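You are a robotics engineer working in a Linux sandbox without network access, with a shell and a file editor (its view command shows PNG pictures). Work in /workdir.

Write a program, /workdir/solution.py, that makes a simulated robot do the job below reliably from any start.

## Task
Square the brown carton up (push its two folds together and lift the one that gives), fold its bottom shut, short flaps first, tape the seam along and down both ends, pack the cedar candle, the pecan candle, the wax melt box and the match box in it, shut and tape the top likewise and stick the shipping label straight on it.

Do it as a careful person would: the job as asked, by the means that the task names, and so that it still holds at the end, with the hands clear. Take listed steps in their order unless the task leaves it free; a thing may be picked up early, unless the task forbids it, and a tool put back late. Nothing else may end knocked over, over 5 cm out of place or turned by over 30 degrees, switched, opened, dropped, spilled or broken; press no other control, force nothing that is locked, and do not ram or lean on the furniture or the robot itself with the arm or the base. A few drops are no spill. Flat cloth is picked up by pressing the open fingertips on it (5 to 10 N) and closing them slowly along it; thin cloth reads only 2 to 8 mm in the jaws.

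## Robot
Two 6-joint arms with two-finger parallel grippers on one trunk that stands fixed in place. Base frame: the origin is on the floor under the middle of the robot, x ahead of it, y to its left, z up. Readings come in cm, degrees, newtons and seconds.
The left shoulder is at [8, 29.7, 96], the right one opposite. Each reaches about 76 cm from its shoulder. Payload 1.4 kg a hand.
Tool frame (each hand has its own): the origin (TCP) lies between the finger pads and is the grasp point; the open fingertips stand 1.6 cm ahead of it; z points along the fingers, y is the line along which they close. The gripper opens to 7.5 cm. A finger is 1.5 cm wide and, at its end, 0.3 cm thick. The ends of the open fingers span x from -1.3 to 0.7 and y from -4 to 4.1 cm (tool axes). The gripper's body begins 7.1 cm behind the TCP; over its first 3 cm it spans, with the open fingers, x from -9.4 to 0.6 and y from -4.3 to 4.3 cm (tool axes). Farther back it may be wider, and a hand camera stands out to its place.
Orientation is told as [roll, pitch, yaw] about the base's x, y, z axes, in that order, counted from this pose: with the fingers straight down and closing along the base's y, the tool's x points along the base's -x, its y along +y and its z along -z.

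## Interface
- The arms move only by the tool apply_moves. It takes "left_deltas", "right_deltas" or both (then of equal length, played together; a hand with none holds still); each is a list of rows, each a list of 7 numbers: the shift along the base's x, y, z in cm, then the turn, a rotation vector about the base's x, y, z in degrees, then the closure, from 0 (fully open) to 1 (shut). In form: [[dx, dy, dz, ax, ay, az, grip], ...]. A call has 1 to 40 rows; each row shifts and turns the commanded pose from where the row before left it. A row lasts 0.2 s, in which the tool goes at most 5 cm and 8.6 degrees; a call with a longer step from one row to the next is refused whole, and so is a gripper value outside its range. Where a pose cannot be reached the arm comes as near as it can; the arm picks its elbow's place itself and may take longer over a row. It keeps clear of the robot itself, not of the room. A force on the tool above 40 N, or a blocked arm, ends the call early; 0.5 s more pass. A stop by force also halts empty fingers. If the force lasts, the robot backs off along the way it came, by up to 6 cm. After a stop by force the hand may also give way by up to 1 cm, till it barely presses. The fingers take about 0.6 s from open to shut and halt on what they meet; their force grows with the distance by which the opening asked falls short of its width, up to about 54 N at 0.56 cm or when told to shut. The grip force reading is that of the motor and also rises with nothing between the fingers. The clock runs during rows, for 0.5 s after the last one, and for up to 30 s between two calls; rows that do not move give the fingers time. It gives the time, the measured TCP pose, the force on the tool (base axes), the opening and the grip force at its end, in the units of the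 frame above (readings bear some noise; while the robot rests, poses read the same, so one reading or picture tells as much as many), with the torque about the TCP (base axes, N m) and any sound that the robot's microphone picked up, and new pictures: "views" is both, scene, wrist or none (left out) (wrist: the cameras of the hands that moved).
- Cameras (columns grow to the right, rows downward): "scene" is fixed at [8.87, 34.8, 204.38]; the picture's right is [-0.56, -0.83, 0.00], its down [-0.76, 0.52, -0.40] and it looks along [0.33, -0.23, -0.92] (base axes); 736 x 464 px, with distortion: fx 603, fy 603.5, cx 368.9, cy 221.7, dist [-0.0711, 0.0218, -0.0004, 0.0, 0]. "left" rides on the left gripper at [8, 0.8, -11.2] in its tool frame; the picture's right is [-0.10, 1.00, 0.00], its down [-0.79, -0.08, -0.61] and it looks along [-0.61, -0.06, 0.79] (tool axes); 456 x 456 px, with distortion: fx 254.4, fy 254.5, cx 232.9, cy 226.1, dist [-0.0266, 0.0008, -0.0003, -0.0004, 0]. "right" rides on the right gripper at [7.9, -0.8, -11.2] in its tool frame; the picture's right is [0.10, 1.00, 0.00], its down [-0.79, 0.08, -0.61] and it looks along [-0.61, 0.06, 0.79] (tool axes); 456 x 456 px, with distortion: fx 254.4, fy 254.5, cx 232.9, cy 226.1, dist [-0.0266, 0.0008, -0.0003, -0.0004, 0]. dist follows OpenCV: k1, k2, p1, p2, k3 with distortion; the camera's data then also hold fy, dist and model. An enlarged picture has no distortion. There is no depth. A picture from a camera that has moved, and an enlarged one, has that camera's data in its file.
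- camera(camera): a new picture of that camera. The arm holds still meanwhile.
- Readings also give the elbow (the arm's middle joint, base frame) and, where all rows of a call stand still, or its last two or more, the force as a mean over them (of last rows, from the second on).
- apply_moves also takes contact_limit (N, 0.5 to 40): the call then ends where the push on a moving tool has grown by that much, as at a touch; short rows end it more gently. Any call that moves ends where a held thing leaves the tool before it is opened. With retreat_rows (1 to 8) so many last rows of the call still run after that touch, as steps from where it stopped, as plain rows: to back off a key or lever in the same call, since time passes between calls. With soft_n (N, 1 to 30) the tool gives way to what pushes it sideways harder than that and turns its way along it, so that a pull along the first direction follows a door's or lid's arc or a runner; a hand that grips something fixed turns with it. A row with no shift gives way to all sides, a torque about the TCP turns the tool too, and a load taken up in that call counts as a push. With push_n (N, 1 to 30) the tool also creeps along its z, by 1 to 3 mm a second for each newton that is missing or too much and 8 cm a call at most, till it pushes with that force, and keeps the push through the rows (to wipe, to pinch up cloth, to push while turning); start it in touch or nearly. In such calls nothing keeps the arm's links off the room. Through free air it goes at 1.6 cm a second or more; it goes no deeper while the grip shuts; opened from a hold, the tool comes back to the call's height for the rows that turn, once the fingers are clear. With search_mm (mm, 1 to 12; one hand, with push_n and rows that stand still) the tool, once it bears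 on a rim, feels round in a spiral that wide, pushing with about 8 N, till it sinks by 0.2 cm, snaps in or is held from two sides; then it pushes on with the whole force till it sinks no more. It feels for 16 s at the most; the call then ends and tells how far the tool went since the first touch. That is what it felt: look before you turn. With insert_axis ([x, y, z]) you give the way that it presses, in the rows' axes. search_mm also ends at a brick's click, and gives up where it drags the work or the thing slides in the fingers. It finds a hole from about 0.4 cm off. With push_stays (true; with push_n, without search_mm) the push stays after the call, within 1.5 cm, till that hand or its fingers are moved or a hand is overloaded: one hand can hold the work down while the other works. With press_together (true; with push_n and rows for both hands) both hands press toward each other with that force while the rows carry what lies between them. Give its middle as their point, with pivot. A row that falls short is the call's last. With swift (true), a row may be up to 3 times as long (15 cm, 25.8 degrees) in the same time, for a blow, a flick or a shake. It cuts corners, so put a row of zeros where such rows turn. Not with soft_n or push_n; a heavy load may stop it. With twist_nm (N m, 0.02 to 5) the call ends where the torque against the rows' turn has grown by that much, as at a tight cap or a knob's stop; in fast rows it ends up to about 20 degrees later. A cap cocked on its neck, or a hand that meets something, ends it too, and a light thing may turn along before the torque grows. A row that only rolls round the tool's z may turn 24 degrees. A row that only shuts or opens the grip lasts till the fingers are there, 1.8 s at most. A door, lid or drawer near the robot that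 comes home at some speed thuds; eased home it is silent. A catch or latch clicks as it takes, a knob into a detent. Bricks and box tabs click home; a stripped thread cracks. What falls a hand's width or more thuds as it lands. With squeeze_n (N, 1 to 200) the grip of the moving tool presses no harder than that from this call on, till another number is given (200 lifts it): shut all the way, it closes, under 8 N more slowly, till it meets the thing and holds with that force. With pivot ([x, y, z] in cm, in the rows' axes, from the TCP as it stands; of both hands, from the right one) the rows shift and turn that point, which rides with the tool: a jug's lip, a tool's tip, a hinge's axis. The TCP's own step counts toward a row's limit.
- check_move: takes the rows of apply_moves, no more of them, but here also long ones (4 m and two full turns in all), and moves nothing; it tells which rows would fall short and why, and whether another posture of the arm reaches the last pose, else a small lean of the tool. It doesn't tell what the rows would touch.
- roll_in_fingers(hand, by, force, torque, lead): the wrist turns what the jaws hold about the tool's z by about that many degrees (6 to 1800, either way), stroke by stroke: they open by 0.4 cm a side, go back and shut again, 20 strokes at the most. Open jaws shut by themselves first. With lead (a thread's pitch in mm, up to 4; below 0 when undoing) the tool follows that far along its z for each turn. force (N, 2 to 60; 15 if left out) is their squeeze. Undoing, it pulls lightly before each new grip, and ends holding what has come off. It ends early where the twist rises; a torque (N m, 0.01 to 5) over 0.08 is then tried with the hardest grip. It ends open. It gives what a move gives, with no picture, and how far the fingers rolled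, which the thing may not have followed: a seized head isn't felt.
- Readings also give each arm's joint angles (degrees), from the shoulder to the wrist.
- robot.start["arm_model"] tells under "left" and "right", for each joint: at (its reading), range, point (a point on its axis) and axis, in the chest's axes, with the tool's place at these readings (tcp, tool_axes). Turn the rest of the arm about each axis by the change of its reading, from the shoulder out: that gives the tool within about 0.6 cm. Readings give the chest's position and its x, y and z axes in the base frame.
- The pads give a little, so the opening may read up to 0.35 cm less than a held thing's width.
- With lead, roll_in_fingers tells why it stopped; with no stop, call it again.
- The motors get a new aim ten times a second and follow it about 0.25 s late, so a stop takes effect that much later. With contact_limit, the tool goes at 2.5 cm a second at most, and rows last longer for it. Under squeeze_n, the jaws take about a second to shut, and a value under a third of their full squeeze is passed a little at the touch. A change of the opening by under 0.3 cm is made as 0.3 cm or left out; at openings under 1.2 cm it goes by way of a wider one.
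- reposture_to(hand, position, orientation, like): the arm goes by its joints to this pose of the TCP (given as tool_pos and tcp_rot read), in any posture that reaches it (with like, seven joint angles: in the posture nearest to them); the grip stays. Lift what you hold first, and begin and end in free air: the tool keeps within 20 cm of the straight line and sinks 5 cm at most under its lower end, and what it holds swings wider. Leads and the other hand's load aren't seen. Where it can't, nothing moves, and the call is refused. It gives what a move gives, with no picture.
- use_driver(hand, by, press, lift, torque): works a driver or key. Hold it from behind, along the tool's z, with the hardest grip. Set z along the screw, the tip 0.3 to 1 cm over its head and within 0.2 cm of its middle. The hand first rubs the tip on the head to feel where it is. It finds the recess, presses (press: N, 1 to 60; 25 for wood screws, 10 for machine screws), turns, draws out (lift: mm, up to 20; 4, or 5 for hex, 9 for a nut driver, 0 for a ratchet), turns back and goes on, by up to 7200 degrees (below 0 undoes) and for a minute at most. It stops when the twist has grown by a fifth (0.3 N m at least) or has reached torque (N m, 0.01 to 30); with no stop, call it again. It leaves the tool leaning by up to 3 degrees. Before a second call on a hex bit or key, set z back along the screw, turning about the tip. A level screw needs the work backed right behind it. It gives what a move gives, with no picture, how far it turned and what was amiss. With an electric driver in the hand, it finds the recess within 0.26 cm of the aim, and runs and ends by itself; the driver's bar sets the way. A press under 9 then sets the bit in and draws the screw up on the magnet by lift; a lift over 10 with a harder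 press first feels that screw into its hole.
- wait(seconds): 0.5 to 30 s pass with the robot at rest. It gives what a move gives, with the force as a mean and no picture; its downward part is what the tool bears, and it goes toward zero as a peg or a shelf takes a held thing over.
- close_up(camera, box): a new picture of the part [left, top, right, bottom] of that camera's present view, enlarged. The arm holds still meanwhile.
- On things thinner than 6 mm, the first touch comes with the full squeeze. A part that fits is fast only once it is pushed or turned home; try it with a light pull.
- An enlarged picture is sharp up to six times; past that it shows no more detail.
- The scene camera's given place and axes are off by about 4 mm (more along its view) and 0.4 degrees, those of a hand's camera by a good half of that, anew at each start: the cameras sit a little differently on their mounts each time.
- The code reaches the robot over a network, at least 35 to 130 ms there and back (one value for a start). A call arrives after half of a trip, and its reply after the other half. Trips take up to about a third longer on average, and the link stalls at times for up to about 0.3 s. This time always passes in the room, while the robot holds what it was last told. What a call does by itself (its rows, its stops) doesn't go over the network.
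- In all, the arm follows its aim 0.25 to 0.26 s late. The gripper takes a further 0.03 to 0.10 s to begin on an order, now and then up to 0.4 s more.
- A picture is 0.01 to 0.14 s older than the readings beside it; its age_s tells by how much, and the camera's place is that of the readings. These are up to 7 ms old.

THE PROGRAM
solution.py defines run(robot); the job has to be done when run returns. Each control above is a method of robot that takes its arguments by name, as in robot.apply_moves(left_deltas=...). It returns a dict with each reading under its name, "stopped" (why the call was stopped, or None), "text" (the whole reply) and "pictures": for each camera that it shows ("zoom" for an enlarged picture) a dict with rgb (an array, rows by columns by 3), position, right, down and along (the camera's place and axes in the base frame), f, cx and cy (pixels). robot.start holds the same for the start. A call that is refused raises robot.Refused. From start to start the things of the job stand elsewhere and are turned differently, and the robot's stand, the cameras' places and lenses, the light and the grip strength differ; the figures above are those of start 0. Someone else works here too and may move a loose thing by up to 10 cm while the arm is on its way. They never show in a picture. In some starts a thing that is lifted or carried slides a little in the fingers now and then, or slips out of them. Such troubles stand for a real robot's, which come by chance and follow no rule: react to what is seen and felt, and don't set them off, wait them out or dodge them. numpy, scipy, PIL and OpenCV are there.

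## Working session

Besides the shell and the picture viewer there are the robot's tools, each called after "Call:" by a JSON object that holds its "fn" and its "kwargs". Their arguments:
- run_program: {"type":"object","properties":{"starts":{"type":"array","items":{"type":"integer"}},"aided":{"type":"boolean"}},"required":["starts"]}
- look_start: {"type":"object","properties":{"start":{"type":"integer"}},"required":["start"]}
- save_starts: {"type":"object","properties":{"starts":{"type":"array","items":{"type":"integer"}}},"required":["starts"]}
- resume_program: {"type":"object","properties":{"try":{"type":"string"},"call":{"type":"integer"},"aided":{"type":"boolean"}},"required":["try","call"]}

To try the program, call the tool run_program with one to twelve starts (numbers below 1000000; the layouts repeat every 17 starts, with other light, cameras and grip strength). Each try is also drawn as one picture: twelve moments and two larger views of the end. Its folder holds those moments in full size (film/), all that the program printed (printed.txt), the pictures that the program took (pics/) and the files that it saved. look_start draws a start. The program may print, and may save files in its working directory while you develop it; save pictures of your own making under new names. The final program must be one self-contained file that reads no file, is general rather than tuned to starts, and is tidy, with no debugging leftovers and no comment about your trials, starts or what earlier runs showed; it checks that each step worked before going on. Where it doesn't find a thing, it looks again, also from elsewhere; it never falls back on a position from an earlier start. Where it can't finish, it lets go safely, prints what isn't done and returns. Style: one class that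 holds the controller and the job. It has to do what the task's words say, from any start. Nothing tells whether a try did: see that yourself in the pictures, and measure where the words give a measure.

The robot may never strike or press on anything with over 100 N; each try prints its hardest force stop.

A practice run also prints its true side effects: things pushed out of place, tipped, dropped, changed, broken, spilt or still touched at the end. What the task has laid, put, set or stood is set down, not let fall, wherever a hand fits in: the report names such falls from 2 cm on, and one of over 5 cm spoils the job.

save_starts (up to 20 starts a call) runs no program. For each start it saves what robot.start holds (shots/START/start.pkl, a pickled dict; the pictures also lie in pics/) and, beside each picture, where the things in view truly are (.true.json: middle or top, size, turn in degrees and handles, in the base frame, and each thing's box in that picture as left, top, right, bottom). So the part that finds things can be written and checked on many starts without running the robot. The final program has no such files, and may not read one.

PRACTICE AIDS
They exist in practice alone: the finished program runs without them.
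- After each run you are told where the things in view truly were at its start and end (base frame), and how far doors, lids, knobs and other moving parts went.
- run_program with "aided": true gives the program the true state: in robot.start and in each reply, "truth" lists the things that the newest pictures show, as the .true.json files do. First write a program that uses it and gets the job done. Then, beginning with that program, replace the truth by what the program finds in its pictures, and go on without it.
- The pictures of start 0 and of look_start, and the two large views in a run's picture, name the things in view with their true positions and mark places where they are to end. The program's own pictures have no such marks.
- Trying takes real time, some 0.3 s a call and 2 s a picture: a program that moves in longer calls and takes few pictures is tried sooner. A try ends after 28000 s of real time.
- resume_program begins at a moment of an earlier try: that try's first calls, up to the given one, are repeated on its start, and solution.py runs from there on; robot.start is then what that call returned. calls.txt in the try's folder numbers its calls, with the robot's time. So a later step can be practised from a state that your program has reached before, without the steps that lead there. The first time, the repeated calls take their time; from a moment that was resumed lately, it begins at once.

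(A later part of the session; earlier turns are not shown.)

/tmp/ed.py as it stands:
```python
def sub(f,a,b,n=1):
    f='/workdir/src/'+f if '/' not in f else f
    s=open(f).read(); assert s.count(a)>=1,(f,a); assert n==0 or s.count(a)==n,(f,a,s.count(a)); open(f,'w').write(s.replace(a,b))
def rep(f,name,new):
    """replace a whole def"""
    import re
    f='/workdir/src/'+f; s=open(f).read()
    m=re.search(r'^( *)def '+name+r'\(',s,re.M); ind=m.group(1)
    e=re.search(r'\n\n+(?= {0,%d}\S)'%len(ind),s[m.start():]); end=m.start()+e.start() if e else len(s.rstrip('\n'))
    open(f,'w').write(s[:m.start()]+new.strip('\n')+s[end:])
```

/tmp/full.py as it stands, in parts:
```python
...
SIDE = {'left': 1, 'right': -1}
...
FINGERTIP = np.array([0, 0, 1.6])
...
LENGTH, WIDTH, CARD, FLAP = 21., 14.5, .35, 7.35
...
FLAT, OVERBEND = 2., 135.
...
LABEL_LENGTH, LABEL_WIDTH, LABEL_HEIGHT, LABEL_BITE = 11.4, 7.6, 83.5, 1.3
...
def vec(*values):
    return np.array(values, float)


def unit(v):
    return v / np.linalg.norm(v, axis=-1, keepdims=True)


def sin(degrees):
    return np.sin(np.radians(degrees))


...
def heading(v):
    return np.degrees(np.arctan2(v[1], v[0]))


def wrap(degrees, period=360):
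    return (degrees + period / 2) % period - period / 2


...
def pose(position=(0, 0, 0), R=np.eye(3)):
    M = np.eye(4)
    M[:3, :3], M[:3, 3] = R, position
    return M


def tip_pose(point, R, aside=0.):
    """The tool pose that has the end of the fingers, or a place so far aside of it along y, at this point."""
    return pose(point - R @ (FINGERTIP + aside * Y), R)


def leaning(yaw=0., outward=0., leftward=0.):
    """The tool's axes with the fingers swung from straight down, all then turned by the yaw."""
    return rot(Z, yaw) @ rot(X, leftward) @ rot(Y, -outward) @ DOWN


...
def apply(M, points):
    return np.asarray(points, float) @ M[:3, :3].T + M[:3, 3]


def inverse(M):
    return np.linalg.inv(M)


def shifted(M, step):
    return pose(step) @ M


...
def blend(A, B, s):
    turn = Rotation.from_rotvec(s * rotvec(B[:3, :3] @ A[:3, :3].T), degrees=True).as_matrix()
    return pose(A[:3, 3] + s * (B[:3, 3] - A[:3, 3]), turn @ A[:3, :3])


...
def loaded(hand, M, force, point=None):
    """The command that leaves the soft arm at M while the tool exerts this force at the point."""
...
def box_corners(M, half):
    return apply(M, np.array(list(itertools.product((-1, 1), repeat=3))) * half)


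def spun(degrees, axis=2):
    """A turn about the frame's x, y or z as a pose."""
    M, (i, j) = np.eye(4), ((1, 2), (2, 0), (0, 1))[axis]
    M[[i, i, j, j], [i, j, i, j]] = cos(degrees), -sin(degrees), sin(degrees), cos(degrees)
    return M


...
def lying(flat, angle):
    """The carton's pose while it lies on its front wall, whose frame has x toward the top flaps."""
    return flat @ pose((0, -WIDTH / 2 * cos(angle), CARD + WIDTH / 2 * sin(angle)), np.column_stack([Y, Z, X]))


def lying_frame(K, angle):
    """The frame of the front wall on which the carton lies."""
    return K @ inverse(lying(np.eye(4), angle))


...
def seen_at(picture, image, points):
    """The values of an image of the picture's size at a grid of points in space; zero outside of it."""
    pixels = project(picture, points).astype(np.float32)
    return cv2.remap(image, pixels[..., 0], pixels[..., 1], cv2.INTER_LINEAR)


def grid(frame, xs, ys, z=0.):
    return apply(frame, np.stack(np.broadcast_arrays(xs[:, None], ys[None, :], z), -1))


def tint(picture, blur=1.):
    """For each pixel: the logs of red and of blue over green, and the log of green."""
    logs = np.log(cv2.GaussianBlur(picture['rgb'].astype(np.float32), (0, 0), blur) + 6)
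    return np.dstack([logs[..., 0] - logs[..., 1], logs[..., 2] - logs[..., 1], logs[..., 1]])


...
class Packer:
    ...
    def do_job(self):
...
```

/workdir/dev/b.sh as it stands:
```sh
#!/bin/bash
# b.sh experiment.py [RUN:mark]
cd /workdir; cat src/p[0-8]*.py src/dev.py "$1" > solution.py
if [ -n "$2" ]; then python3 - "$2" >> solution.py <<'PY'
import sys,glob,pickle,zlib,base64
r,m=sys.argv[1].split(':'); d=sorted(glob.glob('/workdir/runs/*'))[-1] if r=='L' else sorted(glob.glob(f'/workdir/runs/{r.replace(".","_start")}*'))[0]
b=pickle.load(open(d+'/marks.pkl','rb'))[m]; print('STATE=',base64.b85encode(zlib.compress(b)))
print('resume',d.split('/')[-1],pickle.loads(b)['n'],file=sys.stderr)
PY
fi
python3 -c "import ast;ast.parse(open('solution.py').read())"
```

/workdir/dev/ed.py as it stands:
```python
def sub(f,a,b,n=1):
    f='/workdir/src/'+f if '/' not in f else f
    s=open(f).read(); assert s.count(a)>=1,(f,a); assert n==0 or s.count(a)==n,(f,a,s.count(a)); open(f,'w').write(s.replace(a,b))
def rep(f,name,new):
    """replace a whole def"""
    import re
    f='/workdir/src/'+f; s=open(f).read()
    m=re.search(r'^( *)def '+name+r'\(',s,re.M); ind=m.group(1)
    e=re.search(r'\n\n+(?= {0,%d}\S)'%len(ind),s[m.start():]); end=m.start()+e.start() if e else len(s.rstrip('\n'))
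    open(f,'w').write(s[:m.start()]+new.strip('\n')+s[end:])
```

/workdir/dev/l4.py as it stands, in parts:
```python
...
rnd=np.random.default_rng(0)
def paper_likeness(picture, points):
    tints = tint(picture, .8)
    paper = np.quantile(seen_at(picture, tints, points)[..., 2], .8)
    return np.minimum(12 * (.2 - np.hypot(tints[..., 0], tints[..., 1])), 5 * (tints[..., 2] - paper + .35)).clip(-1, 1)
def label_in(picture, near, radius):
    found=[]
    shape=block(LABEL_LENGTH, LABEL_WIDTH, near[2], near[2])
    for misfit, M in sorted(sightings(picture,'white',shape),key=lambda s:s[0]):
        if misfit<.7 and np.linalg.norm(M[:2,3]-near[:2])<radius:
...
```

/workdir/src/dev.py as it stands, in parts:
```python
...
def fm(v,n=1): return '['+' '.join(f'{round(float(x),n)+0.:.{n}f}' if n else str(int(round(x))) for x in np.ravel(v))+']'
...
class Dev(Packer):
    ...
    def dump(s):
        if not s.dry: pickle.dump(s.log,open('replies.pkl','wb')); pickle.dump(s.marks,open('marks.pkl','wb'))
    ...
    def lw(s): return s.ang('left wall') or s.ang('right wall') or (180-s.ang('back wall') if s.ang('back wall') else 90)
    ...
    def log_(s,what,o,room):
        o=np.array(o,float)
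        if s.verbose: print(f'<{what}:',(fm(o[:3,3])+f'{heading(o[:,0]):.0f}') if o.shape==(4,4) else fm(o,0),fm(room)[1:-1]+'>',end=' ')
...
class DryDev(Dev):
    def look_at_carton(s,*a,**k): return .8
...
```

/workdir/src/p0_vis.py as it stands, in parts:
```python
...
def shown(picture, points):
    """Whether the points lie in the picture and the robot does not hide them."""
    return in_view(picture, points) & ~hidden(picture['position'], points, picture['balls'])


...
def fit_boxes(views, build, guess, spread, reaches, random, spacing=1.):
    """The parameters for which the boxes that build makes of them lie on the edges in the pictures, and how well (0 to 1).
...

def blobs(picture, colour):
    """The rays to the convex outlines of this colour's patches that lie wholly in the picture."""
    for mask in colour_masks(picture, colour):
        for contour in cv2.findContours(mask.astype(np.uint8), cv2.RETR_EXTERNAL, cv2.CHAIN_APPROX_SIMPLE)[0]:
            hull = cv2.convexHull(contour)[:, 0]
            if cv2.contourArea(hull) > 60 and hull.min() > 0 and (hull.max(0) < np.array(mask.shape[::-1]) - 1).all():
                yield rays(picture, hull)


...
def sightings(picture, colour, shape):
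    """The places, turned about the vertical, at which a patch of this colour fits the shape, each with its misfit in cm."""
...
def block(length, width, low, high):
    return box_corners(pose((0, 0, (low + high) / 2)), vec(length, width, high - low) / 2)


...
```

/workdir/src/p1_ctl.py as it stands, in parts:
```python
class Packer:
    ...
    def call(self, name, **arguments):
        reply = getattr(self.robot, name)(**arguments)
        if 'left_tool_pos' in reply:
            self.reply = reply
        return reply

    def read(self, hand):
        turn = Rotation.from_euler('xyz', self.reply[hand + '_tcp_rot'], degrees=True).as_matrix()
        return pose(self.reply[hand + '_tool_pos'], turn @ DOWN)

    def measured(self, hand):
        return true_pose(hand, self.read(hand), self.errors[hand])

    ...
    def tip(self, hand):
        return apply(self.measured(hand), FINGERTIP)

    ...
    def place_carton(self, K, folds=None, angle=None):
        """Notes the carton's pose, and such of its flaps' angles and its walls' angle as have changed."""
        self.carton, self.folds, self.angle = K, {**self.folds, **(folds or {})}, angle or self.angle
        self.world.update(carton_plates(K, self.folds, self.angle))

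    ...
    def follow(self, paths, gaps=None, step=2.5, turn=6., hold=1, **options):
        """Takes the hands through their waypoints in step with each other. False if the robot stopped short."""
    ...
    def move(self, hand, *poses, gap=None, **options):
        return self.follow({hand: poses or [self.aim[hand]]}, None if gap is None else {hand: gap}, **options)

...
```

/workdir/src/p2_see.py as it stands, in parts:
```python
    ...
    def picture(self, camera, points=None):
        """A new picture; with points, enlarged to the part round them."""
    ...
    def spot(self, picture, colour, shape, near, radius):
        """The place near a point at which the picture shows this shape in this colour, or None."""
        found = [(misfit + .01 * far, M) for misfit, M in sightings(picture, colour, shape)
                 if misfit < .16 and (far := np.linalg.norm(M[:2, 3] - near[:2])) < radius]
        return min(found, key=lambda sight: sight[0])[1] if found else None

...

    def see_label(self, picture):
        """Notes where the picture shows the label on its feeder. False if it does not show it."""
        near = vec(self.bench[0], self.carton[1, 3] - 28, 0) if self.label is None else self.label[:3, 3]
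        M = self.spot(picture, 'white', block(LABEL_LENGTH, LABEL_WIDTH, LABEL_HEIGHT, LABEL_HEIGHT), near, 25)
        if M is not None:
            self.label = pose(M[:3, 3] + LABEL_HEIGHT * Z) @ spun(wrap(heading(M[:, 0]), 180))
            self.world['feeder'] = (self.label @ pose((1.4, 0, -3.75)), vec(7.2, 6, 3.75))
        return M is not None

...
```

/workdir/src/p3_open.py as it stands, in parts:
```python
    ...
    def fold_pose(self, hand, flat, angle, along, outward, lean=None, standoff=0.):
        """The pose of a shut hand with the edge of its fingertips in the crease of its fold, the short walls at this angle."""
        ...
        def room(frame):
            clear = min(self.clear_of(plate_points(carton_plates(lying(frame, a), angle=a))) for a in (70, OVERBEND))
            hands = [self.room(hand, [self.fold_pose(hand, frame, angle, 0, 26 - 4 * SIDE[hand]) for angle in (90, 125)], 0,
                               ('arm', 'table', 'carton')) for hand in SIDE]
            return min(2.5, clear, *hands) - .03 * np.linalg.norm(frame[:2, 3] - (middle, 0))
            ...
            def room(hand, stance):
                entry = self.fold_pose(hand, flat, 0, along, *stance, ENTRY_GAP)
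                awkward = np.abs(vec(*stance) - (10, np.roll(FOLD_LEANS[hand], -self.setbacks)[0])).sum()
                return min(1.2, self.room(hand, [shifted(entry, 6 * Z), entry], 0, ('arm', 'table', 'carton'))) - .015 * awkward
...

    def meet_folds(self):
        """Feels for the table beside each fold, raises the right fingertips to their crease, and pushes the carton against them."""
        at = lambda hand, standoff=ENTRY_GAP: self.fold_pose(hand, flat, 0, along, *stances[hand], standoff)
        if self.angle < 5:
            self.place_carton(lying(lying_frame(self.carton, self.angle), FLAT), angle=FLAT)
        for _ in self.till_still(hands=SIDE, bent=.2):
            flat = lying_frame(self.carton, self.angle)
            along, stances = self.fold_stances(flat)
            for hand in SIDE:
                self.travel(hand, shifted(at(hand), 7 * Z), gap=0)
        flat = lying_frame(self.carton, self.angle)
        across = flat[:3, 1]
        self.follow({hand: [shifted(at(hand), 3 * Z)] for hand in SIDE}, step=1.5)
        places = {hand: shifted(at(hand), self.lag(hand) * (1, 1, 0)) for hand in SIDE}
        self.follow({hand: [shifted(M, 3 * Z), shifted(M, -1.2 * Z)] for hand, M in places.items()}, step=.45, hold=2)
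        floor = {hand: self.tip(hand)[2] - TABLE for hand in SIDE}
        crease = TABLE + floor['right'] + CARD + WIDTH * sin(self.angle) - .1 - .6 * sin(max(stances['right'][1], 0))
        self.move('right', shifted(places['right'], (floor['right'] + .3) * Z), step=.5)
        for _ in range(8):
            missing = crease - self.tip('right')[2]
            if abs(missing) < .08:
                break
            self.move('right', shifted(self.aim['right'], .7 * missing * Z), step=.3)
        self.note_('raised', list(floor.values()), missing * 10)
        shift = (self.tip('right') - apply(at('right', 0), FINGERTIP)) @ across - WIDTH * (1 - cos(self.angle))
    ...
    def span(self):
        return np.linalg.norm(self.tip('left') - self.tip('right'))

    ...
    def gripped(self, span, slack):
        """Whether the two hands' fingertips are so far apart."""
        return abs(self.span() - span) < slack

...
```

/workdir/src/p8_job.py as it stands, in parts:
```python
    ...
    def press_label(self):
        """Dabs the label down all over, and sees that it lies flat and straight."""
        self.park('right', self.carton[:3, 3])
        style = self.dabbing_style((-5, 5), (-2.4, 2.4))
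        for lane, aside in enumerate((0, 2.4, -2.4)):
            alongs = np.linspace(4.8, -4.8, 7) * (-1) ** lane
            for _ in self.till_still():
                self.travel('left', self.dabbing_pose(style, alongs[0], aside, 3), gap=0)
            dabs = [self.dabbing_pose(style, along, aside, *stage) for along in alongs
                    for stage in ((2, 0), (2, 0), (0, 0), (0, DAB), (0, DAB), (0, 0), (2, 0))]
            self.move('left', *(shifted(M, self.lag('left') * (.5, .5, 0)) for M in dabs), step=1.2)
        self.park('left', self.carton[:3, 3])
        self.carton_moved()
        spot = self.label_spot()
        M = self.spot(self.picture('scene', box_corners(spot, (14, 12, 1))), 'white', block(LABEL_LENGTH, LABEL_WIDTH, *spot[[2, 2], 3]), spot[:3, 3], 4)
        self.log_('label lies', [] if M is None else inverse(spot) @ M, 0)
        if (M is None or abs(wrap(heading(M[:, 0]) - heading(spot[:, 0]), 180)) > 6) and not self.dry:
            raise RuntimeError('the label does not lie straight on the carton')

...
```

```bash
cd /workdir && python3 - <<'E'
exec(open('dev/ed.py').read())
sub('p0_vis.py','''def blobs(picture, colour):''','''def paper_likeness(picture, points):
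    """From 1 where a pixel is as white as the paper at these points, to -1."""
    tints = tint(picture, .8)
    paper = np.quantile(seen_at(picture, tints, points)[..., 2], .8)
    return np.minimum(12 * (.2 - np.hypot(tints[..., 0], tints[..., 1])), 5 * (tints[..., 2] - paper + .35)).clip(-1, 1).astype(np.float32)


def blobs(picture, colour):''')
rep('p2_see.py','see_label','''
    def spot_label(self, picture, expected, radius):
        """The pose, level with the expected one and near it, at which the picture shows the label; or None."""
        half, height = vec(LABEL_LENGTH / 2, LABEL_WIDTH / 2, .01), expected[2, 3]
        patches = sorted(sightings(picture, 'white', box_corners(pose(height * Z), half)), key=lambda sight: sight[0])
        guesses = [shifted(M, height * Z) for misfit, M in patches if misfit < .7 and np.linalg.norm((M - expected)[:2, 3]) < radius]
        for guess in guesses[:3] + [expected]:
            place = lambda p: guess @ pose((p[0], p[1], 0)) @ spun(p[2])
            views = [(picture, paper_likeness(picture, grid(guess, np.arange(-5, 6.), np.arange(-3, 4.))))]
            p, quality = fit_boxes(views, lambda p: [(place(p), half)], np.zeros(3), (1, 1, 8), (2, .6), self.random, .5)
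            self.log_('label', place(p), quality * 10)
            if quality > .7 and shown(picture, box_corners(place(p), half)).mean() > .7:
                return pose(place(p)[:3, 3]) @ spun(wrap(heading(place(p)[:, 0]), 180))
        return None

    def see_label(self, picture):
        """Notes where the picture shows the label on its feeder. False if it does not show it."""
        M = self.spot_label(picture, pose((self.bench[0], self.bench[1] - 28, LABEL_HEIGHT)) if self.label is None else self.label, 25)
        if M is not None:
            self.label, self.world['feeder'] = M, (M @ pose((1.4, 0, -3.75)), vec(7.2, 6, 3.75))
        return M is not None
''')
sub('p8_job.py',"""M = self.spot(self.picture('scene', box_corners(spot, (14, 12, 1))), 'white', block(LABEL_LENGTH, LABEL_WIDTH, *spot[[2, 2], 3]), spot[:3, 3], 4)""","""M = self.spot_label(self.picture('scene', box_corners(spot, (14, 12, 1))), spot, 4)""")
E
cat src/p6_gun.py; grep -ah -o "<held:[^>]*>\|<label lies:[^>]*>" runs/08*/log.txt | head -30
```

```text
    # ---- handling the tape gun

    def place_gun(self, H):
        self.gun = H
        self.world['gun head'] = (H @ pose((8.5, 1.7, 0)), vec(9.3, 6.3, GUN_HEIGHT))
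        self.world['gun handle'] = (H @ pose((-6.5, 0, 0)), vec(6.5, 1.3, 1.5))

    def hold_gun(self, grip):
        """Notes that the left hand has this pose in the gun's frame."""
        self.held, self.grip = 'tape gun', grip
        self.weight['left'] = (GUN_WEIGHT, apply(inverse(grip), GUN_CENTRE))
        self.load['left'] = moved_balls(inverse(grip), GUN_BALLS)

    def see_grip(self):
        """Sees how the gun sits in the fingers."""
        M, grip = self.measured('left'), self.grip
        H, quality = self.fit_gun([self.picture('left')], lambda p: M @ nudge(p, np.zeros(3)) @ inverse(grip), (.6, .1, .4, 1, 10, 1))
        self.log_('grip', rotvec((inverse(grip) @ inverse(H) @ M)[:3, :3]), quality * 10)
        if quality > .5:
            self.hold_gun(inverse(H) @ M)

    def find_gun(self):
        """Looks for the gun where the hand lost it, where it lay, and all over the bench."""
        self.park('left', self.gun[:3, 3])
        if not self.see_gun(self.picture('scene')):
            places = [place for place in (self.lost_at, self.gun[:3, 3], self.bench + 50 * Y, self.bench + 20 * Y) if place is not None]
            self.seek('left', self.see_gun, places, 'tape gun', 42)

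    def take_gun(self, grip):
        before = self.gun
        self.travel('left', backed(before @ grip, 12), gap=4.5)
        if not self.see_gun(self.picture('left')):
            self.find_gun()
            self.travel('left', backed(self.gun @ grip, 12), gap=4.5)
        if steps_between(before, self.gun, 3, 15) > 1:
            raise RuntimeError('the tape gun has been moved')
        at = self.gun @ grip
        self.gun_home = self.gun if self.gun_home is None else self.gun_home
        self.move('left', backed(at, 4), step=1.5)
        self.move('left', shifted(at, self.lag('left')), step=1.5)
        self.move('left', gap=0, hold=3, squeeze_n=200)
        if not self.holds('left', HANDLE_WIDTH):
            self.move('left', backed(at, 9), gap=5.5, step=1)
            raise RuntimeError('the tape gun is not in the hand')
        del self.world['gun head'], self.world['gun handle']
        self.hold_gun(grip)
        self.move('left', shifted(at, 7 * Z), step=1.2)

    def fetch_gun(self, grip, other):
        """Takes the gun with this grip; where it lies wrong for that, first lays it right with the other one."""
        if 'gun head' not in self.world:
            self.find_gun()
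        if self.gun_room(self.gun, grip) < min(0, self.gun_room(self.gun, other)):
            rest = self.gun_rest()
            self.take_gun(other)
            self.lay_gun(rest)
        self.take_gun(grip)

    def lay_gun(self, H):
        self.travel('left', shifted(H @ self.grip, 7 * Z))
        self.see_grip()
        at = H @ self.grip
        self.move('left', shifted(at, 2 * Z), step=1.5)
        at = shifted(at, self.lag('left') * (1, 1, 0))
        self.move('left', at, step=.7)
        self.let_go()
        self.move('left', at, step=.7)
        self.move('left', gap=4.5, hold=3)
        self.move('left', backed(at, 9))
        self.place_gun(H)

    def gun_room(self, H, grip):
        """How much room the gun has when it lies there, and the hand that takes it with this grip."""
        return min(self.clear_of(moved_balls(H, GUN_BALLS), ('table', 'gun')),
                   self.room('left', [backed(H @ grip, 9), H @ grip, shifted(H @ grip, 7 * Z)], 4.5, ('arm', 'gun', 'table')))

    def gun_rest(self):
        """A place near the table's edge where the gun lies so that either grip reaches it."""
        room = lambda H: min(2, self.gun_room(H, CARRY_GRIP), self.gun_room(H, WORK_GRIP)) + .02 * (H[0, 3] - self.edge)
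        home = self.gun if self.gun_home is None else self.gun_home
        return self.best([pose((self.edge + x, home[1, 3] + aside, TABLE + GUN_HEIGHT), rot(Z, yaw)) for x in (2, 4, 7, 10)
                          for aside in (0, 2, 4, 6, 8) for yaw in (-15, -22, -29, -36, -43)], room, 'lay the gun down')

    # ---- taping

    def roller_pose(self, seam, along, height, lean, forward=0., down=0.):
        """The left hand's command that has the gun's roller at this place by the seam, pushing along it and down."""
        H = gun_on(seam, along, height, lean)
        return loaded('left', H @ self.grip, forward * seam[:3, 0] - down * Z, apply(H, ROLLER))

    def holding(self, seam, astride):
        """The right hand's poses above the flaps and pressing on them, astride the seam or beside it, clear of the gun."""
        if astride:
            styles = [((along, 0), rot(Y, -lean) @ DOWN @ rot(Z, roll)) for along in (-5, -6.5) for lean in (30, 20, 40) for roll in (0, 180)]
        else:
            styles = [((along, -5.5), rot(Z, off) @ rot(Y, -lean) @ DOWN @ rot(Z, roll)) for along in (-3, -5, -7)
                      for lean in (40, 50, 58) for off in (30, 45, 60) for roll in (45, 90)]
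        paths = np.array([[seam @ tip_pose(vec(*place, height), R) for height in (7.5 if astride else 3, 0)] for place, R in styles])
        room, balls = self.rooms('right', paths, 3 * astride, ['carton'], give=8)
        guns = [gun_on(seam, *point[:3]) @ WORK_GRIP for point in (ONTO_THE_TOP if astride else UP_THE_WALL) + DOWN_THE_WALL]
        for q in solve_joints('left', densified(guns, 4, 30))[0]:
            bare = arm_gap(balls[:, 1, -len(LINK_GUARD):], arm_balls('left', q, hand_balls('left', 2)))
            room = np.minimum(room, np.minimum(bare - 5.5, arm_gap(balls[:, 1], self.balls('left', q))))
        self.log_('hold', np.minimum(room, 2).argmax(), room.max())
        if room.max() < 0:
            raise RuntimeError('no room to hold the flaps down')
        return paths[np.minimum(room, 2).argmax()]

    def hold_flaps(self, end, astride):
        """Presses the long flaps shut with the right hand, and the carton onto the table."""
        for _ in self.till_still():
            above, down = self.holding(seam_frame(self.carton, end), astride)
            self.travel('right', above, gap=7.5 * astride)
        above, down = self.holding(seam_frame(self.carton, end), astride)
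        self.move('right', above, step=1)
        down = shifted(down, self.lag('right') * (.7, .7, 0))
        for height, gap, push in ((3, 7.5, 5), (1.5, 5, 14), (0, 3, 18)) if astride else ((0, 0, 4), (0, 0, 18)):
            self.move('right', loaded('right', shifted(down, height * Z), -push * Z), gap=gap, step=.6)
        self.place_carton(self.carton, {(wall, end): 90 for wall in LONG_WALLS})

    def taping_room(self, K, end):
        """How much room the left arm and the gun have on their way round the seam."""
        gun = np.vstack([hand_balls('left', HANDLE_WIDTH), moved_balls(inverse(WORK_GRIP), GUN_BALLS)])
        way = np.array([gun_on(seam_frame(K, end), *point[:3]) @ WORK_GRIP for point in UP_THE_WALL + DOWN_THE_WALL + CUT])
        q, margin = self.joints('left', way, 5)
        balls = arm_balls('left', q, gun)
        return min(margin.min() / 5, *(box_gap(balls, box).min() for name, box in self.world.items() if not name.startswith(('carton', 'gun'))))

    def work_place(self, end):
        """Where the carton stands, with this end up, so that the hands can fold and tape it."""
        folds = {(wall, -1): 90 * (end > 0) for wall in WALLS}

        def room(K):
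            pinching = [self.rooms(hand, [[self.pinch_pose(hand, K, pose(2 * end * Z), 32, swing, 2)] for swing in (0, 20, 40, 55)], 0,
                                   ('table', 'carton'), give=5)[0].max() for hand in SIDE]
            return (min(3, self.carton_room(K, folds), self.taping_room(K, end), *pinching)
                    - .04 * np.linalg.norm(K[:2, 3] - (45, 0)) - .06 * heading(K[:, 0]) + 2)
        return self.best([standing(pose((x, y, 0), rot(Z, yaw) @ np.diag([1., end, end])), folds) for x in range(39, 52, 2)
                          for y in range(-10, 11, 3) for yaw in (36, 41, 46)], room, 'work on the carton')

    def roller_at(self, seam):
        return apply(inverse(seam) @ self.measured('left') @ inverse(self.grip), ROLLER)

    def roll(self, seam, way):
        """Rolls on from the first point of the way, leading the soft arm by what it trails and easing off where it sticks.

        False if the tape is heard to snap between the way's two ends.
        """
        places = np.array([(along, 0, height) for along, height, *_ in way])
        push = unit(vec(way[0][3], 0, -way[0][4]))
        seam = seam @ pose(.7 * push * np.clip((self.roller_at(seam) - places[0]) @ push, -1.5, 1.5))
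        lead, aside, unbroken = .6, 0., True
        for point, place, onward in zip(way[1:], places[1:], unit(np.diff(places, axis=0))):
            for share in (1, 1, .5, 0, -.7):
                at = self.roller_pose(seam @ pose(lead * onward + aside * Y), *point[:3], *share * vec(*point[3:]))
                self.move('left', at, step=.6, turn=3, hold=0)
                unbroken &= point not in way[2:-1] or 'snap' not in (self.reply.get('heard') or '')
                off = place - self.roller_at(seam)
                lead, aside = np.clip(lead + .7 * off @ onward, .3, 3), np.clip(aside + .5 * off[1], -1.5, 1.5)
                if off @ onward < .5:
                    break
            self.log_('', [], [share, off[1]]) if share < 1 or abs(off[1]) > 1 else None
        return unbroken

    def lay_strip(self, end, whole):
        """Rolls a strip of tape to the far end of the seam and down the wall, from the near wall or from the middle, and cuts it.

        False if it was heard to snap on the way.
        """
        away, near, touch, *way = (UP_THE_WALL if whole else ONTO_THE_TOP) + DOWN_THE_WALL
        self.hold_flaps(end, not whole)
        self.look_at_carton()
        if self.taping_room(self.carton, end) < -1:
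            raise RuntimeError('the carton has moved out of the gun\'s reach')
        seam = seam_frame(self.carton, end)
        self.travel('left', self.roller_pose(seam, *away))
        self.see_grip()
        self.move('left', self.roller_pose(seam, *near), step=1)
        self.rep('near', seam)
        self.move('left', self.roller_pose(seam, *touch), self.roller_pose(seam, *way[0]), step=.5, hold=3)
        self.rep('touch', seam)
        unbroken = self.roll(seam, way)
        for point in CUT:
            self.move('left', self.roller_pose(seam, *point), step=.5, turn=3, hold=0)
            self.rep(fm(point[:3], 0), seam)
        self.move('right', self.measured('right'), shifted(self.measured('right'), 3 * Z), step=.7)
        self.note_('let go', hs=['right'])
        return unbroken

    def tape_lies(self, end, whole):
        """Whether pictures show tape along the far half of the seam, or along all of it and down the near wall."""
        self.park('right', self.carton[:3, 3])
        self.carton_moved()
        seam, xs = seam_frame(self.carton, end), np.arange(-10 if whole else 5, 10, .5)
        picture = self.picture('scene', box_corners(seam, (14, 10, 1)))
        if shown(picture, grid(seam, xs, vec(-1, 1))).mean() < .7:
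            self.look_over('right', seam[:3, 3], 24)
            picture = self.picture('right')
        share = tape_share(picture, seam, xs)
        self.log_('tape', [], share)
        if not whole or share < .8:
            return share > .8
        wall = seam @ pose((-LENGTH / 2 - CARD, 0, 0)) @ spun(-90, 1)
        poses = np.concatenate([self.lookouts('right', wall[:3, 3], distance, .3)[0] for distance in (22, 25, 28, 31)])
        self.travel('right', poses[np.argmin(poses[:, :3, :3] @ SIGHT @ wall[:3, 2])])
        share = tape_share(self.picture('right'), wall, np.arange(-3.5, -.9, .5))
        self.log_('wall', [], share)
        return share > .8

    def tape_shut(self, end):
        """Tacks the long flaps down with a short strip, and lays one along the whole seam and down both walls."""
        for whole in (False, False, True, True):
            if (end, whole) in self.strips:
                continue
            if whole and (end, False) not in self.strips:
                break
            if not self.held:
                self.stand_carton(self.work_place(end))
                self.park('right', self.carton[:3, 3])
                self.fetch_gun(WORK_GRIP, CARRY_GRIP)
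            if (self.lay_strip(end, whole) or self.setbacks > 1) and self.tape_lies(end, whole):
                self.strips.add((end, whole))
        if (end, True) not in self.strips:
            raise RuntimeError('the tape does not lie on the seam')
        if self.held:
            self.lay_gun(self.gun)

    def put_gun_back(self):
        if self.gun_home is not None and ('gun head' not in self.world or steps_between(self.gun, self.gun_home, 2.5, 12) > 1):
            self.fetch_gun(*sorted((WORK_GRIP, CARRY_GRIP), key=lambda grip: -self.gun_room(self.gun_home, grip)))
            self.lay_gun(self.gun_home)
        self.clear_hands()
<held: [] 0.5 -0.4 0.8>
<label lies: [0.0 0.0 -86.7]0 0.0>
<held: [] 0.2 0.3 0.1>
<label lies: [-0.2 0.3 -86.7]-1 0.0>
<held: [] 0.2 0.4 0.6>
<label lies: [0.0 0.1 -86.7]1 0.0>
<held: [] 0.2 0.3 -0.3>
<label lies: [0.0 0.0 -86.7]-0 0.0>
<held: [] 0.4 -0.9 2.1>
<label lies: [0.0 0.2 -86.7]0 0.0>
<held: [] 0.1 0.3 -0.2>
<label lies: [-0.3 0.3 -86.7]1 0.0>
<held: [] 0.0 0.2 0.3>
<label lies: [-0.2 0.4 -86.7]1 0.0>
<held: [] 0.1 -0.2 -0.4>
<label lies: [-0.2 -0.1 -86.7]1 0.0>
```

```bash
cd /workdir && cat src/p7_pack.py
```

```text
    # ---- packing

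    def packing_place(self):
        """Where the open carton stands so that the left hand reaches all the berths in it."""
        near = self.work_place(1)

        def room(K):
            poses = [[K @ fingers_inside(name, np.sign(BERTHS[name][0]) * FARTHEST_OUT, y, 1)] for name in ITEMS for y in (-3.5, .8)]
            reach = self.rooms('left', poses, 6, ('table', 'carton', 'item'))[0].min()
            pinch = [self.rooms(hand, [[self.pinch_pose(hand, K, pose(2 * Z), 32, swing, 3)] for swing in (-20, 0, 20, 40)], 0,
                                ('table', 'carton'), give=5)[0].max() for hand in SIDE]
            return (min(2, self.carton_room(K), reach, *pinch) - .03 * np.linalg.norm(K[:2, 3] - near[:2, 3])
                    - .005 * heading(K[:, 0]))
        return self.best([standing(pose((x, y, 0), rot(Z, yaw)), self.folds) for x in range(35, 48, 2)
                          for y in range(-6, 10, 3) for yaw in (40, 50, 60, 70)], room, 'pack the carton')

    def grip_style(self, name, M, tilts):
        """The most room that the hand has to take the thing at M with one of these tilts, and the style that gives it."""
        styles = np.array(list(itertools.product(range(0, 360, 10 if 'candle' in name else 180), tilts, range(-16, 17, 4))))
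        paths = [[backed(at, 8), backed(at, 3), at, shifted(at, 6 * Z)] for style in styles for at in [M @ item_grip(name, *style)]]
        room = lambda *skip: self.rooms('left', paths, ITEMS[name][2][1] + 1.8, ('table', 'tray', *skip))[0]
        score = (np.minimum(room('item').clip(max=1.5), room('item ' + name) + 1.2) - np.abs(styles) @ (0, .01, .03)
                 - .02 * np.abs(styles[:, 2] - lean_inside(name, BERTHS[name][1])))
        return score.max(), styles[score.argmax()]

    def find_item(self, name):
        """Looks for the thing in the carton, where the hand lost it, where it stood, and round the tray."""
        if 'item ' + name not in self.world and self.search_carton(name):
            return
        last = self.items[name][:3, 3].copy()
        places = [place for place in (self.lost_at, last, last - 9 * X, last + 9 * Y, last - 9 * Y) if place is not None]
        self.seek('left', lambda picture: self.see_items(picture, [name], 60), places, name)

    def grasp(self, name, at, style):
        """Shuts the fingers on the thing. False if it is not between them."""
        self.reach('left', at)
        self.move('left', gap=0, hold=6, squeeze_n=ITEM_SQUEEZE)
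        self.note_('grip ' + name[:3], style, hs=['left'], p=at[:3, 3], half=9)
        if not self.holds('left', ITEMS[name][2][1]):
            return False
        self.held, self.grip = name, item_grip(name, 0, *style[1:]) @ pose(apply(inverse(at), self.measured('left')[:3, 3]) * (1, 0, 1))
        self.load['left'] = moved_balls(inverse(self.grip), item_balls(name))
        del self.world['item ' + name]
        return True

    def take_item(self, name, tilts):
        """Takes the thing and lifts it. False if it is not in the hand."""
        before = self.items[name]
        _, style = self.grip_style(name, before, tilts)
        self.travel('left', backed(before @ item_grip(name, *style), 9), gap=ITEMS[name][2][1] + 1.9)
        if not self.see_items(self.picture('left'), [name]):
            self.find_item(name)
            if steps_between(before, self.items[name], 2, 15) == 1:
                self.travel('left', backed(self.items[name] @ item_grip(name, *style), 9))
        if steps_between(before, self.items[name], 2, 15) > 1:
            return False
        at = self.items[name] @ item_grip(name, *style)
        self.move('left', backed(at, 3), step=1.5)
        if not self.grasp(name, at, style):
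            self.move('left', backed(at, 9), gap=7.5, step=1)
            return False
        self.move('left', shifted(at, 7 * Z), step=1.2)
        self.irep(name, self.grip)
        return True

    def holds(self, hand, width):
        return -.7 < self.gap(hand) - width < .9

    def set_down(self, name, at):
        """Lowers the held thing from just above this pose of the hand till it stands, and opens the fingers a little."""
        self.reach('left', shifted(at, .6 * Z), .7)
        self.move('left', shifted(self.aim['left'], -(1.1 + max(self.lag('left')[2], 0)) * Z), step=.5)
        self.let_go()
        self.move('left', gap=max(self.gap('left'), ITEMS[name][2][1]) + .9, hold=3)

    def put_on_tray(self, name, M):
        self.travel('left', shifted(M @ self.grip, 5 * Z))
        self.set_down(name, M @ self.grip)
        self.move('left', backed(M @ self.grip, 7), step=1)
        self.place_item(name, M)

    def restage(self, name):
        """Sets the thing down nearer by, turned so that it can be taken with the grip that its berth needs."""
        if not self.take_item(name, range(-40, 41, 10)):
            return
        middle, grip = self.world['tray'][0], self.grip

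        def room(M):
            setting = self.rooms('left', [[M @ grip, shifted(M @ grip, 6 * Z)]], 7, ('table', 'tray'))[0][0]
            return min(setting, self.grip_style(name, M, [tilt_inside(abs(BERTHS[name][0]))])[0]) if setting > -2 else setting
        M = self.best([pose((*apply(middle, (x, y, 0))[:2], self.items[name][2, 3]), rot(Z, yaw)) for x in (-4, 0, 4)
                       for y in (-3.5, 0, 3.5) for yaw in range(0, 360, 30)], room, f'turn the {name}')
        self.put_on_tray(name, M)

    def clearest(self, M, gap, play):
        """The pose near M in which the left hand is clearest of the carton and the goods. Play: shifts and turns allowed."""
        K = self.carton
        boxes = [box for part, box in carton_plates(K, self.folds).items() if not part.endswith('-1')]
        boxes += [(K @ at, ITEMS[name][2] / 2) for name, at in self.packed.items() if play[0]]
        steps = self.random.uniform(-1, 1, (600, 4)) * self.random.random((600, 1)) ** .5 * play
        poses = np.array([nudge(np.r_[K[:3, :2] @ step[:2], K[:3, :2] @ step[2:]], apply(M, FINGERTIP)) @ M for step in steps])
        q, margin = self.joints('left', poses)
        balls = self.balls('left', q, gap)
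        room = np.array([margin / 3, *(box_gap(balls, box) for box in boxes)])
        k = np.argmin(np.exp(-2 * room.clip(-5)).sum(0) + steps ** 2 @ (.01, .01, .0005, .0005))
        self.tight_(room[:, k].min(), steps[k])
        return poses[k]

    def way_in(self, at, gap):
        """Poses that lead down to this one in the carton."""
        way = [at]
        for rise in (.8, *[2.4] * 8):
            way.append(self.clearest(shifted(way[-1], rise * Z), gap, (1.6, 1.6, 8, 6)))
        return way[:0:-1]

    def enter(self, inside, gap, opening=None):
        """Takes the hand down to just above this pose in the carton's frame. Gives that pose in the base frame."""
        for _ in self.till_still():
            self.travel('left', self.way_in(self.carton @ inside, gap)[0], gap=opening)
        way = self.way_in(self.carton @ inside, gap)
        for part in (way[:2], way[2:5], way[5:7], way[7:]):
            self.move('left', *(shifted(M, self.lag('left').clip(-.8, .8) * (1, 1, 0)) for M in part), step=1)
        return self.carton @ inside

    def leave(self, at, name):
        """Takes the hand up out of the carton, and sees where the thing lies in it."""
        self.move('left', *self.way_in(at, self.gap('left'))[::-1], step=1.2)
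        self.carton_moved()
        if not self.see_packed(name) and not self.search_carton(name):
            self.packed.pop(name, None)

    def see_packed(self, wanted):
        """Notes where the left hand's camera shows the goods in the carton. False if it does not show the wanted one."""
        picture, seen = self.picture('left'), []
        for name in {*self.packed, wanted}:
            M, score = top_of(picture, name, self.carton @ pose(FLOOR * Z), (LENGTH / 2 + .5, WIDTH / 2 + .5))
            if score > (.35 if name == wanted else .5):
                self.packed[name] = shifted(M, FLOOR * Z)
                seen.append(name)
        self.inside(seen)
        return wanted in seen

    def search_carton(self, name):
        """Looks into the open carton from both of its ends. True if the thing is seen in it."""
        for turn, x, y in ('wax melt box', 3, 0), ('wax melt box', 0, -3), ('match box', -1, 0), ('match box', 2, -3):
            self.travel('left', self.carton @ pose(y * Y) @ fingers_inside(turn, x, -2, 21), gap=0)
            if self.see_packed(name):
                return True
        return False

    def put_in(self, name):
        """Lowers the thing that the hand holds onto the carton's floor, and takes the hand out again."""
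        at = self.enter(berth(name, self.grip), ITEMS[name][2][1])
        self.irep(name, self.grip)
        self.set_down(name, at)
        self.irep(name, self.grip)
        self.packed[name] = pose((*BERTHS[name][:2], FLOOR + ITEMS[name][2][2] / 2))
        self.leave(at, name)

    def shove(self, name):
        """Pushes the thing along the carton's floor toward a long wall, with the back of one finger."""
        (x, side, far), way = pushed_side(name, self.packed[name]), np.sign(BERTHS[name][2])
        first, last = side - 1.35 * way - .35, side + (far - .2) * way - .2
        end = np.clip(last, -1.8, 0)
        spread, height = 2 * abs(last - end), max(1, ITEMS[name][2][2] - 1.8)
        finger = lambda y, gap: self.clearest(self.carton @ fingers_inside(name, x, y, height), gap, (0, 0, 10, 12))
        self.reach('left', self.enter(inverse(self.carton) @ finger(first, 0), 0, opening=0))
        self.irep(name, np.eye(4))
        self.reach('left', finger(end, spread), .5)
        self.move('left', gap=spread, hold=3)
        self.irep(name, np.eye(4))
        back = finger(end - .5 * way, spread)
        self.move('left', back, gap=0, hold=4)
        self.leave(back, name)

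    def pack(self, name):
        """Stands the carton with its open top up, sets the thing into it, and makes room for the next."""
        self.packing = self.packing_place() if self.packing is None else self.packing
        self.stand_carton(self.packing, 5 if self.packed else 2.5)
        self.park('right', self.carton[:3, 3])
        tilts = [tilt_inside(abs(BERTHS[name][0]))]
        for _ in range(6):
            if name in self.packed:
                if not BERTHS[name][2] or pushed_side(name, self.packed[name])[2] < .8 + .5 * self.setbacks:
                    return
                self.shove(name)
            elif 'item ' + name not in self.world:
                self.find_item(name)
            elif self.grip_style(name, self.items[name], tilts)[0] < -.5:
                self.restage(name)
            elif self.take_item(name, tilts):
                self.put_in(name)
        raise RuntimeError(f'the {name} does not go into the carton')
```

```bash
cd /workdir && for d in runs/07[5-9]* runs/08*; do echo -n "${d#runs/} "; grep -ah -o "<stances:[^>]*>\|<45:[^>]*>\|does not open" $d/log.txt 2>/dev/null | sed 's/<stances: //; s/<45: //; s/>//' | tr '\n' ';'; echo; done; sed -n 1,12p runs/081_start130/log.txt | cut -c1-400
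```

```text
075_start1 
075_start4 
075_start9 
076_start4 
076_start9 
077_start1 
077_start10 
077_start4 
078_start0 [30 -27 10 -5] 0.9 0.9;[14] 32.3 10.9;
078_start1 [10 -22 10 -5] 0.7 0.9;[14] 32.8 10.3;
078_start14 
078_start2 [20 -22 30 15] 0.0 0.3;[14] 33.3 10.2;
078_start7 [10 -27 10 5] 1.2 1.1;[14] 35.2 9.8;[19] 33.0 10.3;
078_start8 
079_start2 
080_start102 [30 -27 10 -5] 0.9 0.9;[14] 32.6 10.8;
080_start105 [10 -27 30 15] 1.2 0.9;[14] 35.2 8.6;[19] 35.2 8.8;[23] 35.1 8.7;does not open;[10 -27 30 15] 1.2 0.9;[14] 35.2 8.8;[19] 35.1 9.0;[23] 35.1 9.1;does not open;[10 -27 30 5] 1.2 0.8;[14] 32.9 10.6;
080_start106 [10 -22 10 -13] 1.0 0.8;[14] 32.7 10.4;
080_start107 [20 -27 10 5] 1.1 1.1;[14] 33.9 9.6;
080_start108 [20 -27 20 -5] 1.1 0.8;[14] 35.3 9.3;[19] 35.3 9.2;[23] 33.0 10.7;
080_start110 [10 -22 10 -13] 0.9 0.8;[14] 32.7 10.9;
080_start112 [10 -27 10 -13] 1.2 0.0;[14] 32.7 10.6;
080_start114 [10 -27 20 -13] 1.2 0.5;[14] 32.7 10.4;
080_start116 [10 -22 10 -13] 0.6 0.8;[14] 32.8 10.7;
080_start118 [30 -27 10 -5] 0.9 0.9;[14] 32.8 10.9;
081_start120 [10 -22 10 -5] 0.7 1.2;[14] 35.4 10.0;[19] 35.4 9.9;[23] 35.4 9.7;does not open;[10 -22 10 -13] 1.2 1.2;[14] 35.4 10.0;[19] 33.1 10.6;
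081_start121 [30 -22 30 -13] -0.1 0.0;[14] 35.4 8.9;[19] 35.4 8.7;[23] 35.4 8.8;does not open;[10 -22 20 -13] 0.3 1.0;[14] 35.3 8.8;[19] 35.3 9.0;[23] 35.3 9.2;does not open;[10 -22 30 5] 0.8 0.9;[14] 35.3 9.0;[19] 35.3 9.0;[23] 32.2 12.6;
081_start126 [10 -27 10 -5] 1.2 1.2;[14] 33.4 9.5;
081_start127 [10 -27 10 -13] 1.2 1.1;[14] 35.2 9.7;[19] 32.7 10.9;
081_start128 [10 -27 10 -13] 1.2 1.1;[14] 35.0 8.4;[19] 35.0 8.4;[23] 34.9 8.3;does not open;[10 -22 10 -13] 1.2 1.0;[14] 32.5 10.4;
081_start129 [10 -27 10 -13] 1.2 0.4;[14] 32.7 10.7;
081_start130 [10 -27 30 -13] 1.2 0.1;does not open;[10 -22 30 -13] 1.2 -0.2;does not open;[10 -27 30 -13] 1.2 -0.5;
081_start132 [10 -27 10 -5] 1.2 1.2;[14] 32.6 11.0;
081_start133 [10 -22 0 -13] 1.0 0.6;[14] 35.2 9.7;[19] 35.2 9.8;[23] 33.0 10.3;
081_start134 [10 -27 10 -5] 1.2 1.1;[14] 35.0 9.6;[19] 32.8 10.5;
#4 saw q0.99/1  err[-0.5 -0.1 0.0]-1,1 | w2 K[40.2 -7.1 76.8] x99
<calibration: [7 0 2 3 -1 -5 0 -2 2 2 3 -1 -23 -5 -21 -3 -1 1 1 -1 0 -6 1 0 4 -5 -6 3 1 -24 -6 -18 -1 -3 0 1 -1 1 -8 4 0 3 -6] 0.3 0.6 0.8 0.7 0.5 1.0 1.3 1.1 0.8 0.4 0.7 0.8 0.5> 
@s1=31 t54 
attempt>survey>seek

@e1=43 t65 Could not find the other things: the label is not to be seen.
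#46 saw q0.98/1  err[0.3 -0.1 0.0]-0,1 | 
<gun: [43.8 41.8 78.9]-0 9.3> 
@s2=55 t84 edge 25.5 board [57.0 -2.1] 30 bench [41 -7] gun[0.5 0.0]-0 mat[0.4 -0.1]-1 wax[0.4 -0.3]-1 ced[0.5 -0.2] pec[0.3 -0.2] shi[0.1 -0.2]-1 [31 55]
<reach the folds: [-3] 0.0> <stances: [10 -27 30 -13] 1.2 0.1> #61 saw q0.85/3  err[0.3 -0.1 -0.1]-1,0 | K[40.2 -7.1 76.7]
<open the carton: [41.0 -9.1 76.0]4 2.2> #73 saw q0.98/1  err[0.2 0.0 0.1]-0,2 | K[40.1 -7.4 76.7] x100
```

```bash
cd /workdir && python3 - <<'E'
exec(open('dev/ed.py').read())
sub('p3_open.py','def meet_folds(self):','def meet_folds(self, higher=0.):')
sub('p3_open.py',"WIDTH * sin(self.angle) - .1 - .6","WIDTH * sin(self.angle) + higher - .1 - .6")
E
cat > dev/e_open.py <<'E'
QUIET=True
def experiment(c):
    c.stop=2; c.do_job(); c.verbose=False
    rnd=np.random.default_rng(int(abs(c.robot.start['left_tool_pos'][0])*1000))
    for trial in range(2 if c.dry else 14):
        higher=rnd.choice([-.2,0,.2]); rl=rnd.choice([15,25,35]); ll=rnd.choice([-30,-37]); lift=rnd.choice([3.,5]); ro=rnd.choice([0,1])
        c.setbacks=trial%3
        flat, along, floor, stances = c.meet_folds(higher)
        def pushing(push,lift,leant):
            last={'left':(stances['left'][0],ll),'right':(10 if ro else stances['right'][0],rl)}
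            left, right = (shifted(blend(c.fold_pose(h, flat, FLAT, along, *stances[h]), c.fold_pose(h, flat, FLAT, along, *last[h]), leant), floor[h] * Z) for h in SIDE)
            right = shifted(right, lift * Z)
            if push is None: return c.room('left',[left],0,('arm','table','carton')),c.room('right',[right],0,('arm','table','carton'))
            force = push * unit(apply(left, FINGERTIP) - apply(right, FINGERTIP))
            return loaded('left', left, -6*Z - force * (1, 1, 0)), loaded('right', right, force)
        def run(*states, step=1., hold=1): return c.follow(dict(zip(SIDE, zip(*states))), step=step, turn=3, hold=hold)
        while pushing(None,lift,1)[1]<.5 and lift<6: lift+=.5
        if pushing(None,lift,1)[0]<-.3: ll=-32
        def ang():
            if c.dry: return 2
            c.call('camera',camera='scene'); return c.lw()
        def loc():
            return ' '.join(fm(apply(inverse(flat),c.tip(h))[1:]-(0,floor[h]),2)+f"{np.degrees(np.arcsin(c.measured(h)[:3,2]@flat[:3,1])):.0f}" for h in SIDE)
        o=f"T {trial} h{higher} rl{rl} ll{ll} lift{lift} ro{ro} al{along} st{fm([*stances['left'],*stances['right']],0)} a0={c.lw()} met {loc()} room{fm(pushing(None,lift,1))} :"
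        if c.gripped(LENGTH + WIDTH + .3, 1.2):
            run(pushing(7,.6,0),pushing(7,lift*.7,.3),pushing(7,lift,1),step=.6)
            for push in (7,10,13,17,22):
                run(pushing(push,lift,1),step=.6,hold=3)
                a=ang(); o+=f" {push}:{a:.1f}/{c.span():.2f}"
                if a>9 or not c.gripped(35,1.6): break
            o+=' end '+loc()+f" F{c.force('left')@flat[:3,1]:.0f},{c.force('right')@flat[:3,1]:.0f}"
            if c.span()>33: run(pushing(5,lift*.8,.3),pushing(5,1,0),pushing(4,-1,0),step=.7)
        if c.span()<33: c.follow({h: [c.measured(h)] for h in SIDE}, step=1)
        print(o)
        if c.span()>33: c.follow({h:[shifted(c.fold_pose(h,flat,0,along,*stances[h],.7),(floor[h]+z)*Z) for z in (.2,7)] for h in SIDE},step=1)
        else: c.follow({h:[shifted(c.aim[h],SIDE[h]*flat[:3,1]*3+z*Z) for z in (.7,7)] for h in SIDE},step=1)
        a=ang()
        if a>3:
            c.look_at_carton(doubt=3,bent=5); f=lying_frame(c.carton,c.angle)
            top=lambda z,F: loaded('right',tip_pose(apply(f,(0,-LENGTH/2-7,z)),leaning(heading(f[:,0]),15,0)),-F*Z)
            c.move('right',top(10,0),top(1,0),top(1,5),top(8,0),step=1); c.place_carton(lying(f,FLAT),angle=FLAT); print('pressed',a,ang())
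        c.dump()
E
dev/b.sh dev/e_open.py; cat dev/dall.sh; tail -20 dev/dry.py; time python3 dev/dry.py 11 | tail -8 | cut -c1-300
```

```text
#!/bin/bash
cp /workdir/solution.py /tmp/full.py
export OMP_NUM_THREADS=1 OPENBLAS_NUM_THREADS=1 SOL=/tmp/full.py
echo ${@:-$(seq 0 16)} | tr ' ' '\n' | xargs -P2 -I{} sh -c 'python3 /workdir/dev/dry.py {} -v > /tmp/d{}.txt 2>&1'
            if v<lim: W[k]=min(W.get(k,99),round(float(v),1))
        for i in range(len(next(iter(D.values())))):
            for h,d in D.items():
                r=d[i]; assert np.linalg.norm(r[:3])<=5 and np.linalg.norm(r[3:6])<=8.6
                s.M[h]=pose(s.M[h][:3,3]+r[:3],Rotation.from_rotvec(r[3:6],degrees=True).as_matrix()@s.M[h][:3,:3]); s.g[h]=7.5*(1-r[6])
            Q={h:solve_joints(h,s.sag(h)) for h in SIDE}; B={h:c.balls(h,solve_joints(h,true_pose(h,s.sag(h),c.errors[h]))[0],s.g[h]) for h in SIDE}
            for h in D:
                q,m=Q[h]; w(f'{h[0]}:j{np.minimum(q-JOINT_LOW,JOINT_HIGH-q).argmin()}',m,4)
                for k,b in c.world.items(): w(f'{h[0]}:{k}',box_gap(B[h],b),-.5 if k=='robot' else 1.5 if k=='mast' else float(os.environ.get("LIM",.5)))
            w('arms',arm_gap(B['left'],B['right']),1.5)
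        if W: s.msg.append(f'{c.n+1}:'+' '.join(f'{k}={v}' for k,v in W.items()))
        return s.reply()
    def camera(s,**k): s.n+=1; return s.reply()
    close_up=wait=camera
if __name__=='__main__':
    os.chdir('/tmp'); ns={}; exec(open(os.environ.get('SOL','/workdir/solution.py')).read(),ns)
    d=Dry(sys.argv[1])
    try:
        with contextlib.redirect_stdout(sys.stdout if '-v' in sys.argv else io.StringIO()): ns['run'](d)
    finally: print(' | '.join(d.msg) or 'clear', f'({d.n} calls)')
8:l:table=-1.4 r:table=-1.4 r:feeder=0.0 r:carton back=-0.1 r:carton right=-0.1 r:carton back -1=-0.0 r:carton right -1=0.3 | 9:r:table=-1.1 r:feeder=0.0 r:carton back=-0.1 r:carton back -1=0.3 r:carton right=-0.0 | 10:r:table=-1.0 r:feeder=0.1 r:carton back=-0.1 r:carton back -1=0.4 r:carton right=
real	0m2.188s
user	0m2.165s
sys	0m0.169s
```

```bash
cd /workdir && python3 dev/dry.py 11 -v | grep -a "^T \|Error\|Trace" | cut -c1-330
```

```text
T 0 h0.0 rl25 ll-37 lift6.0 ro1 al-3 st[10 -27 30 -13] a0=2.0 met [8.28 1.23]-32 [-25.29 0.71]-11 room[1.5 -0.5] : 7:2.0/32.87 10:2.0/30.49 13:2.0/28.21 17:2.0/25.30 22:2.0/21.92 end [4.84 4.46]-52 [-16.26 9.23]45 F-0,0
T 1 h0.0 rl25 ll-30 lift6.0 ro0 al-3 st[10 -22 30 -13] a0=2.0 met [7.86 1.28]-28 [-25.29 0.71]-11 room[1.8 -0.4] : 7:2.0/32.10 10:2.0/29.47 13:2.0/26.97 17:2.0/23.90 22:2.0/20.51 end [3.33 5.22]-48 [-15.89 8.09]45 F-0,0
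```

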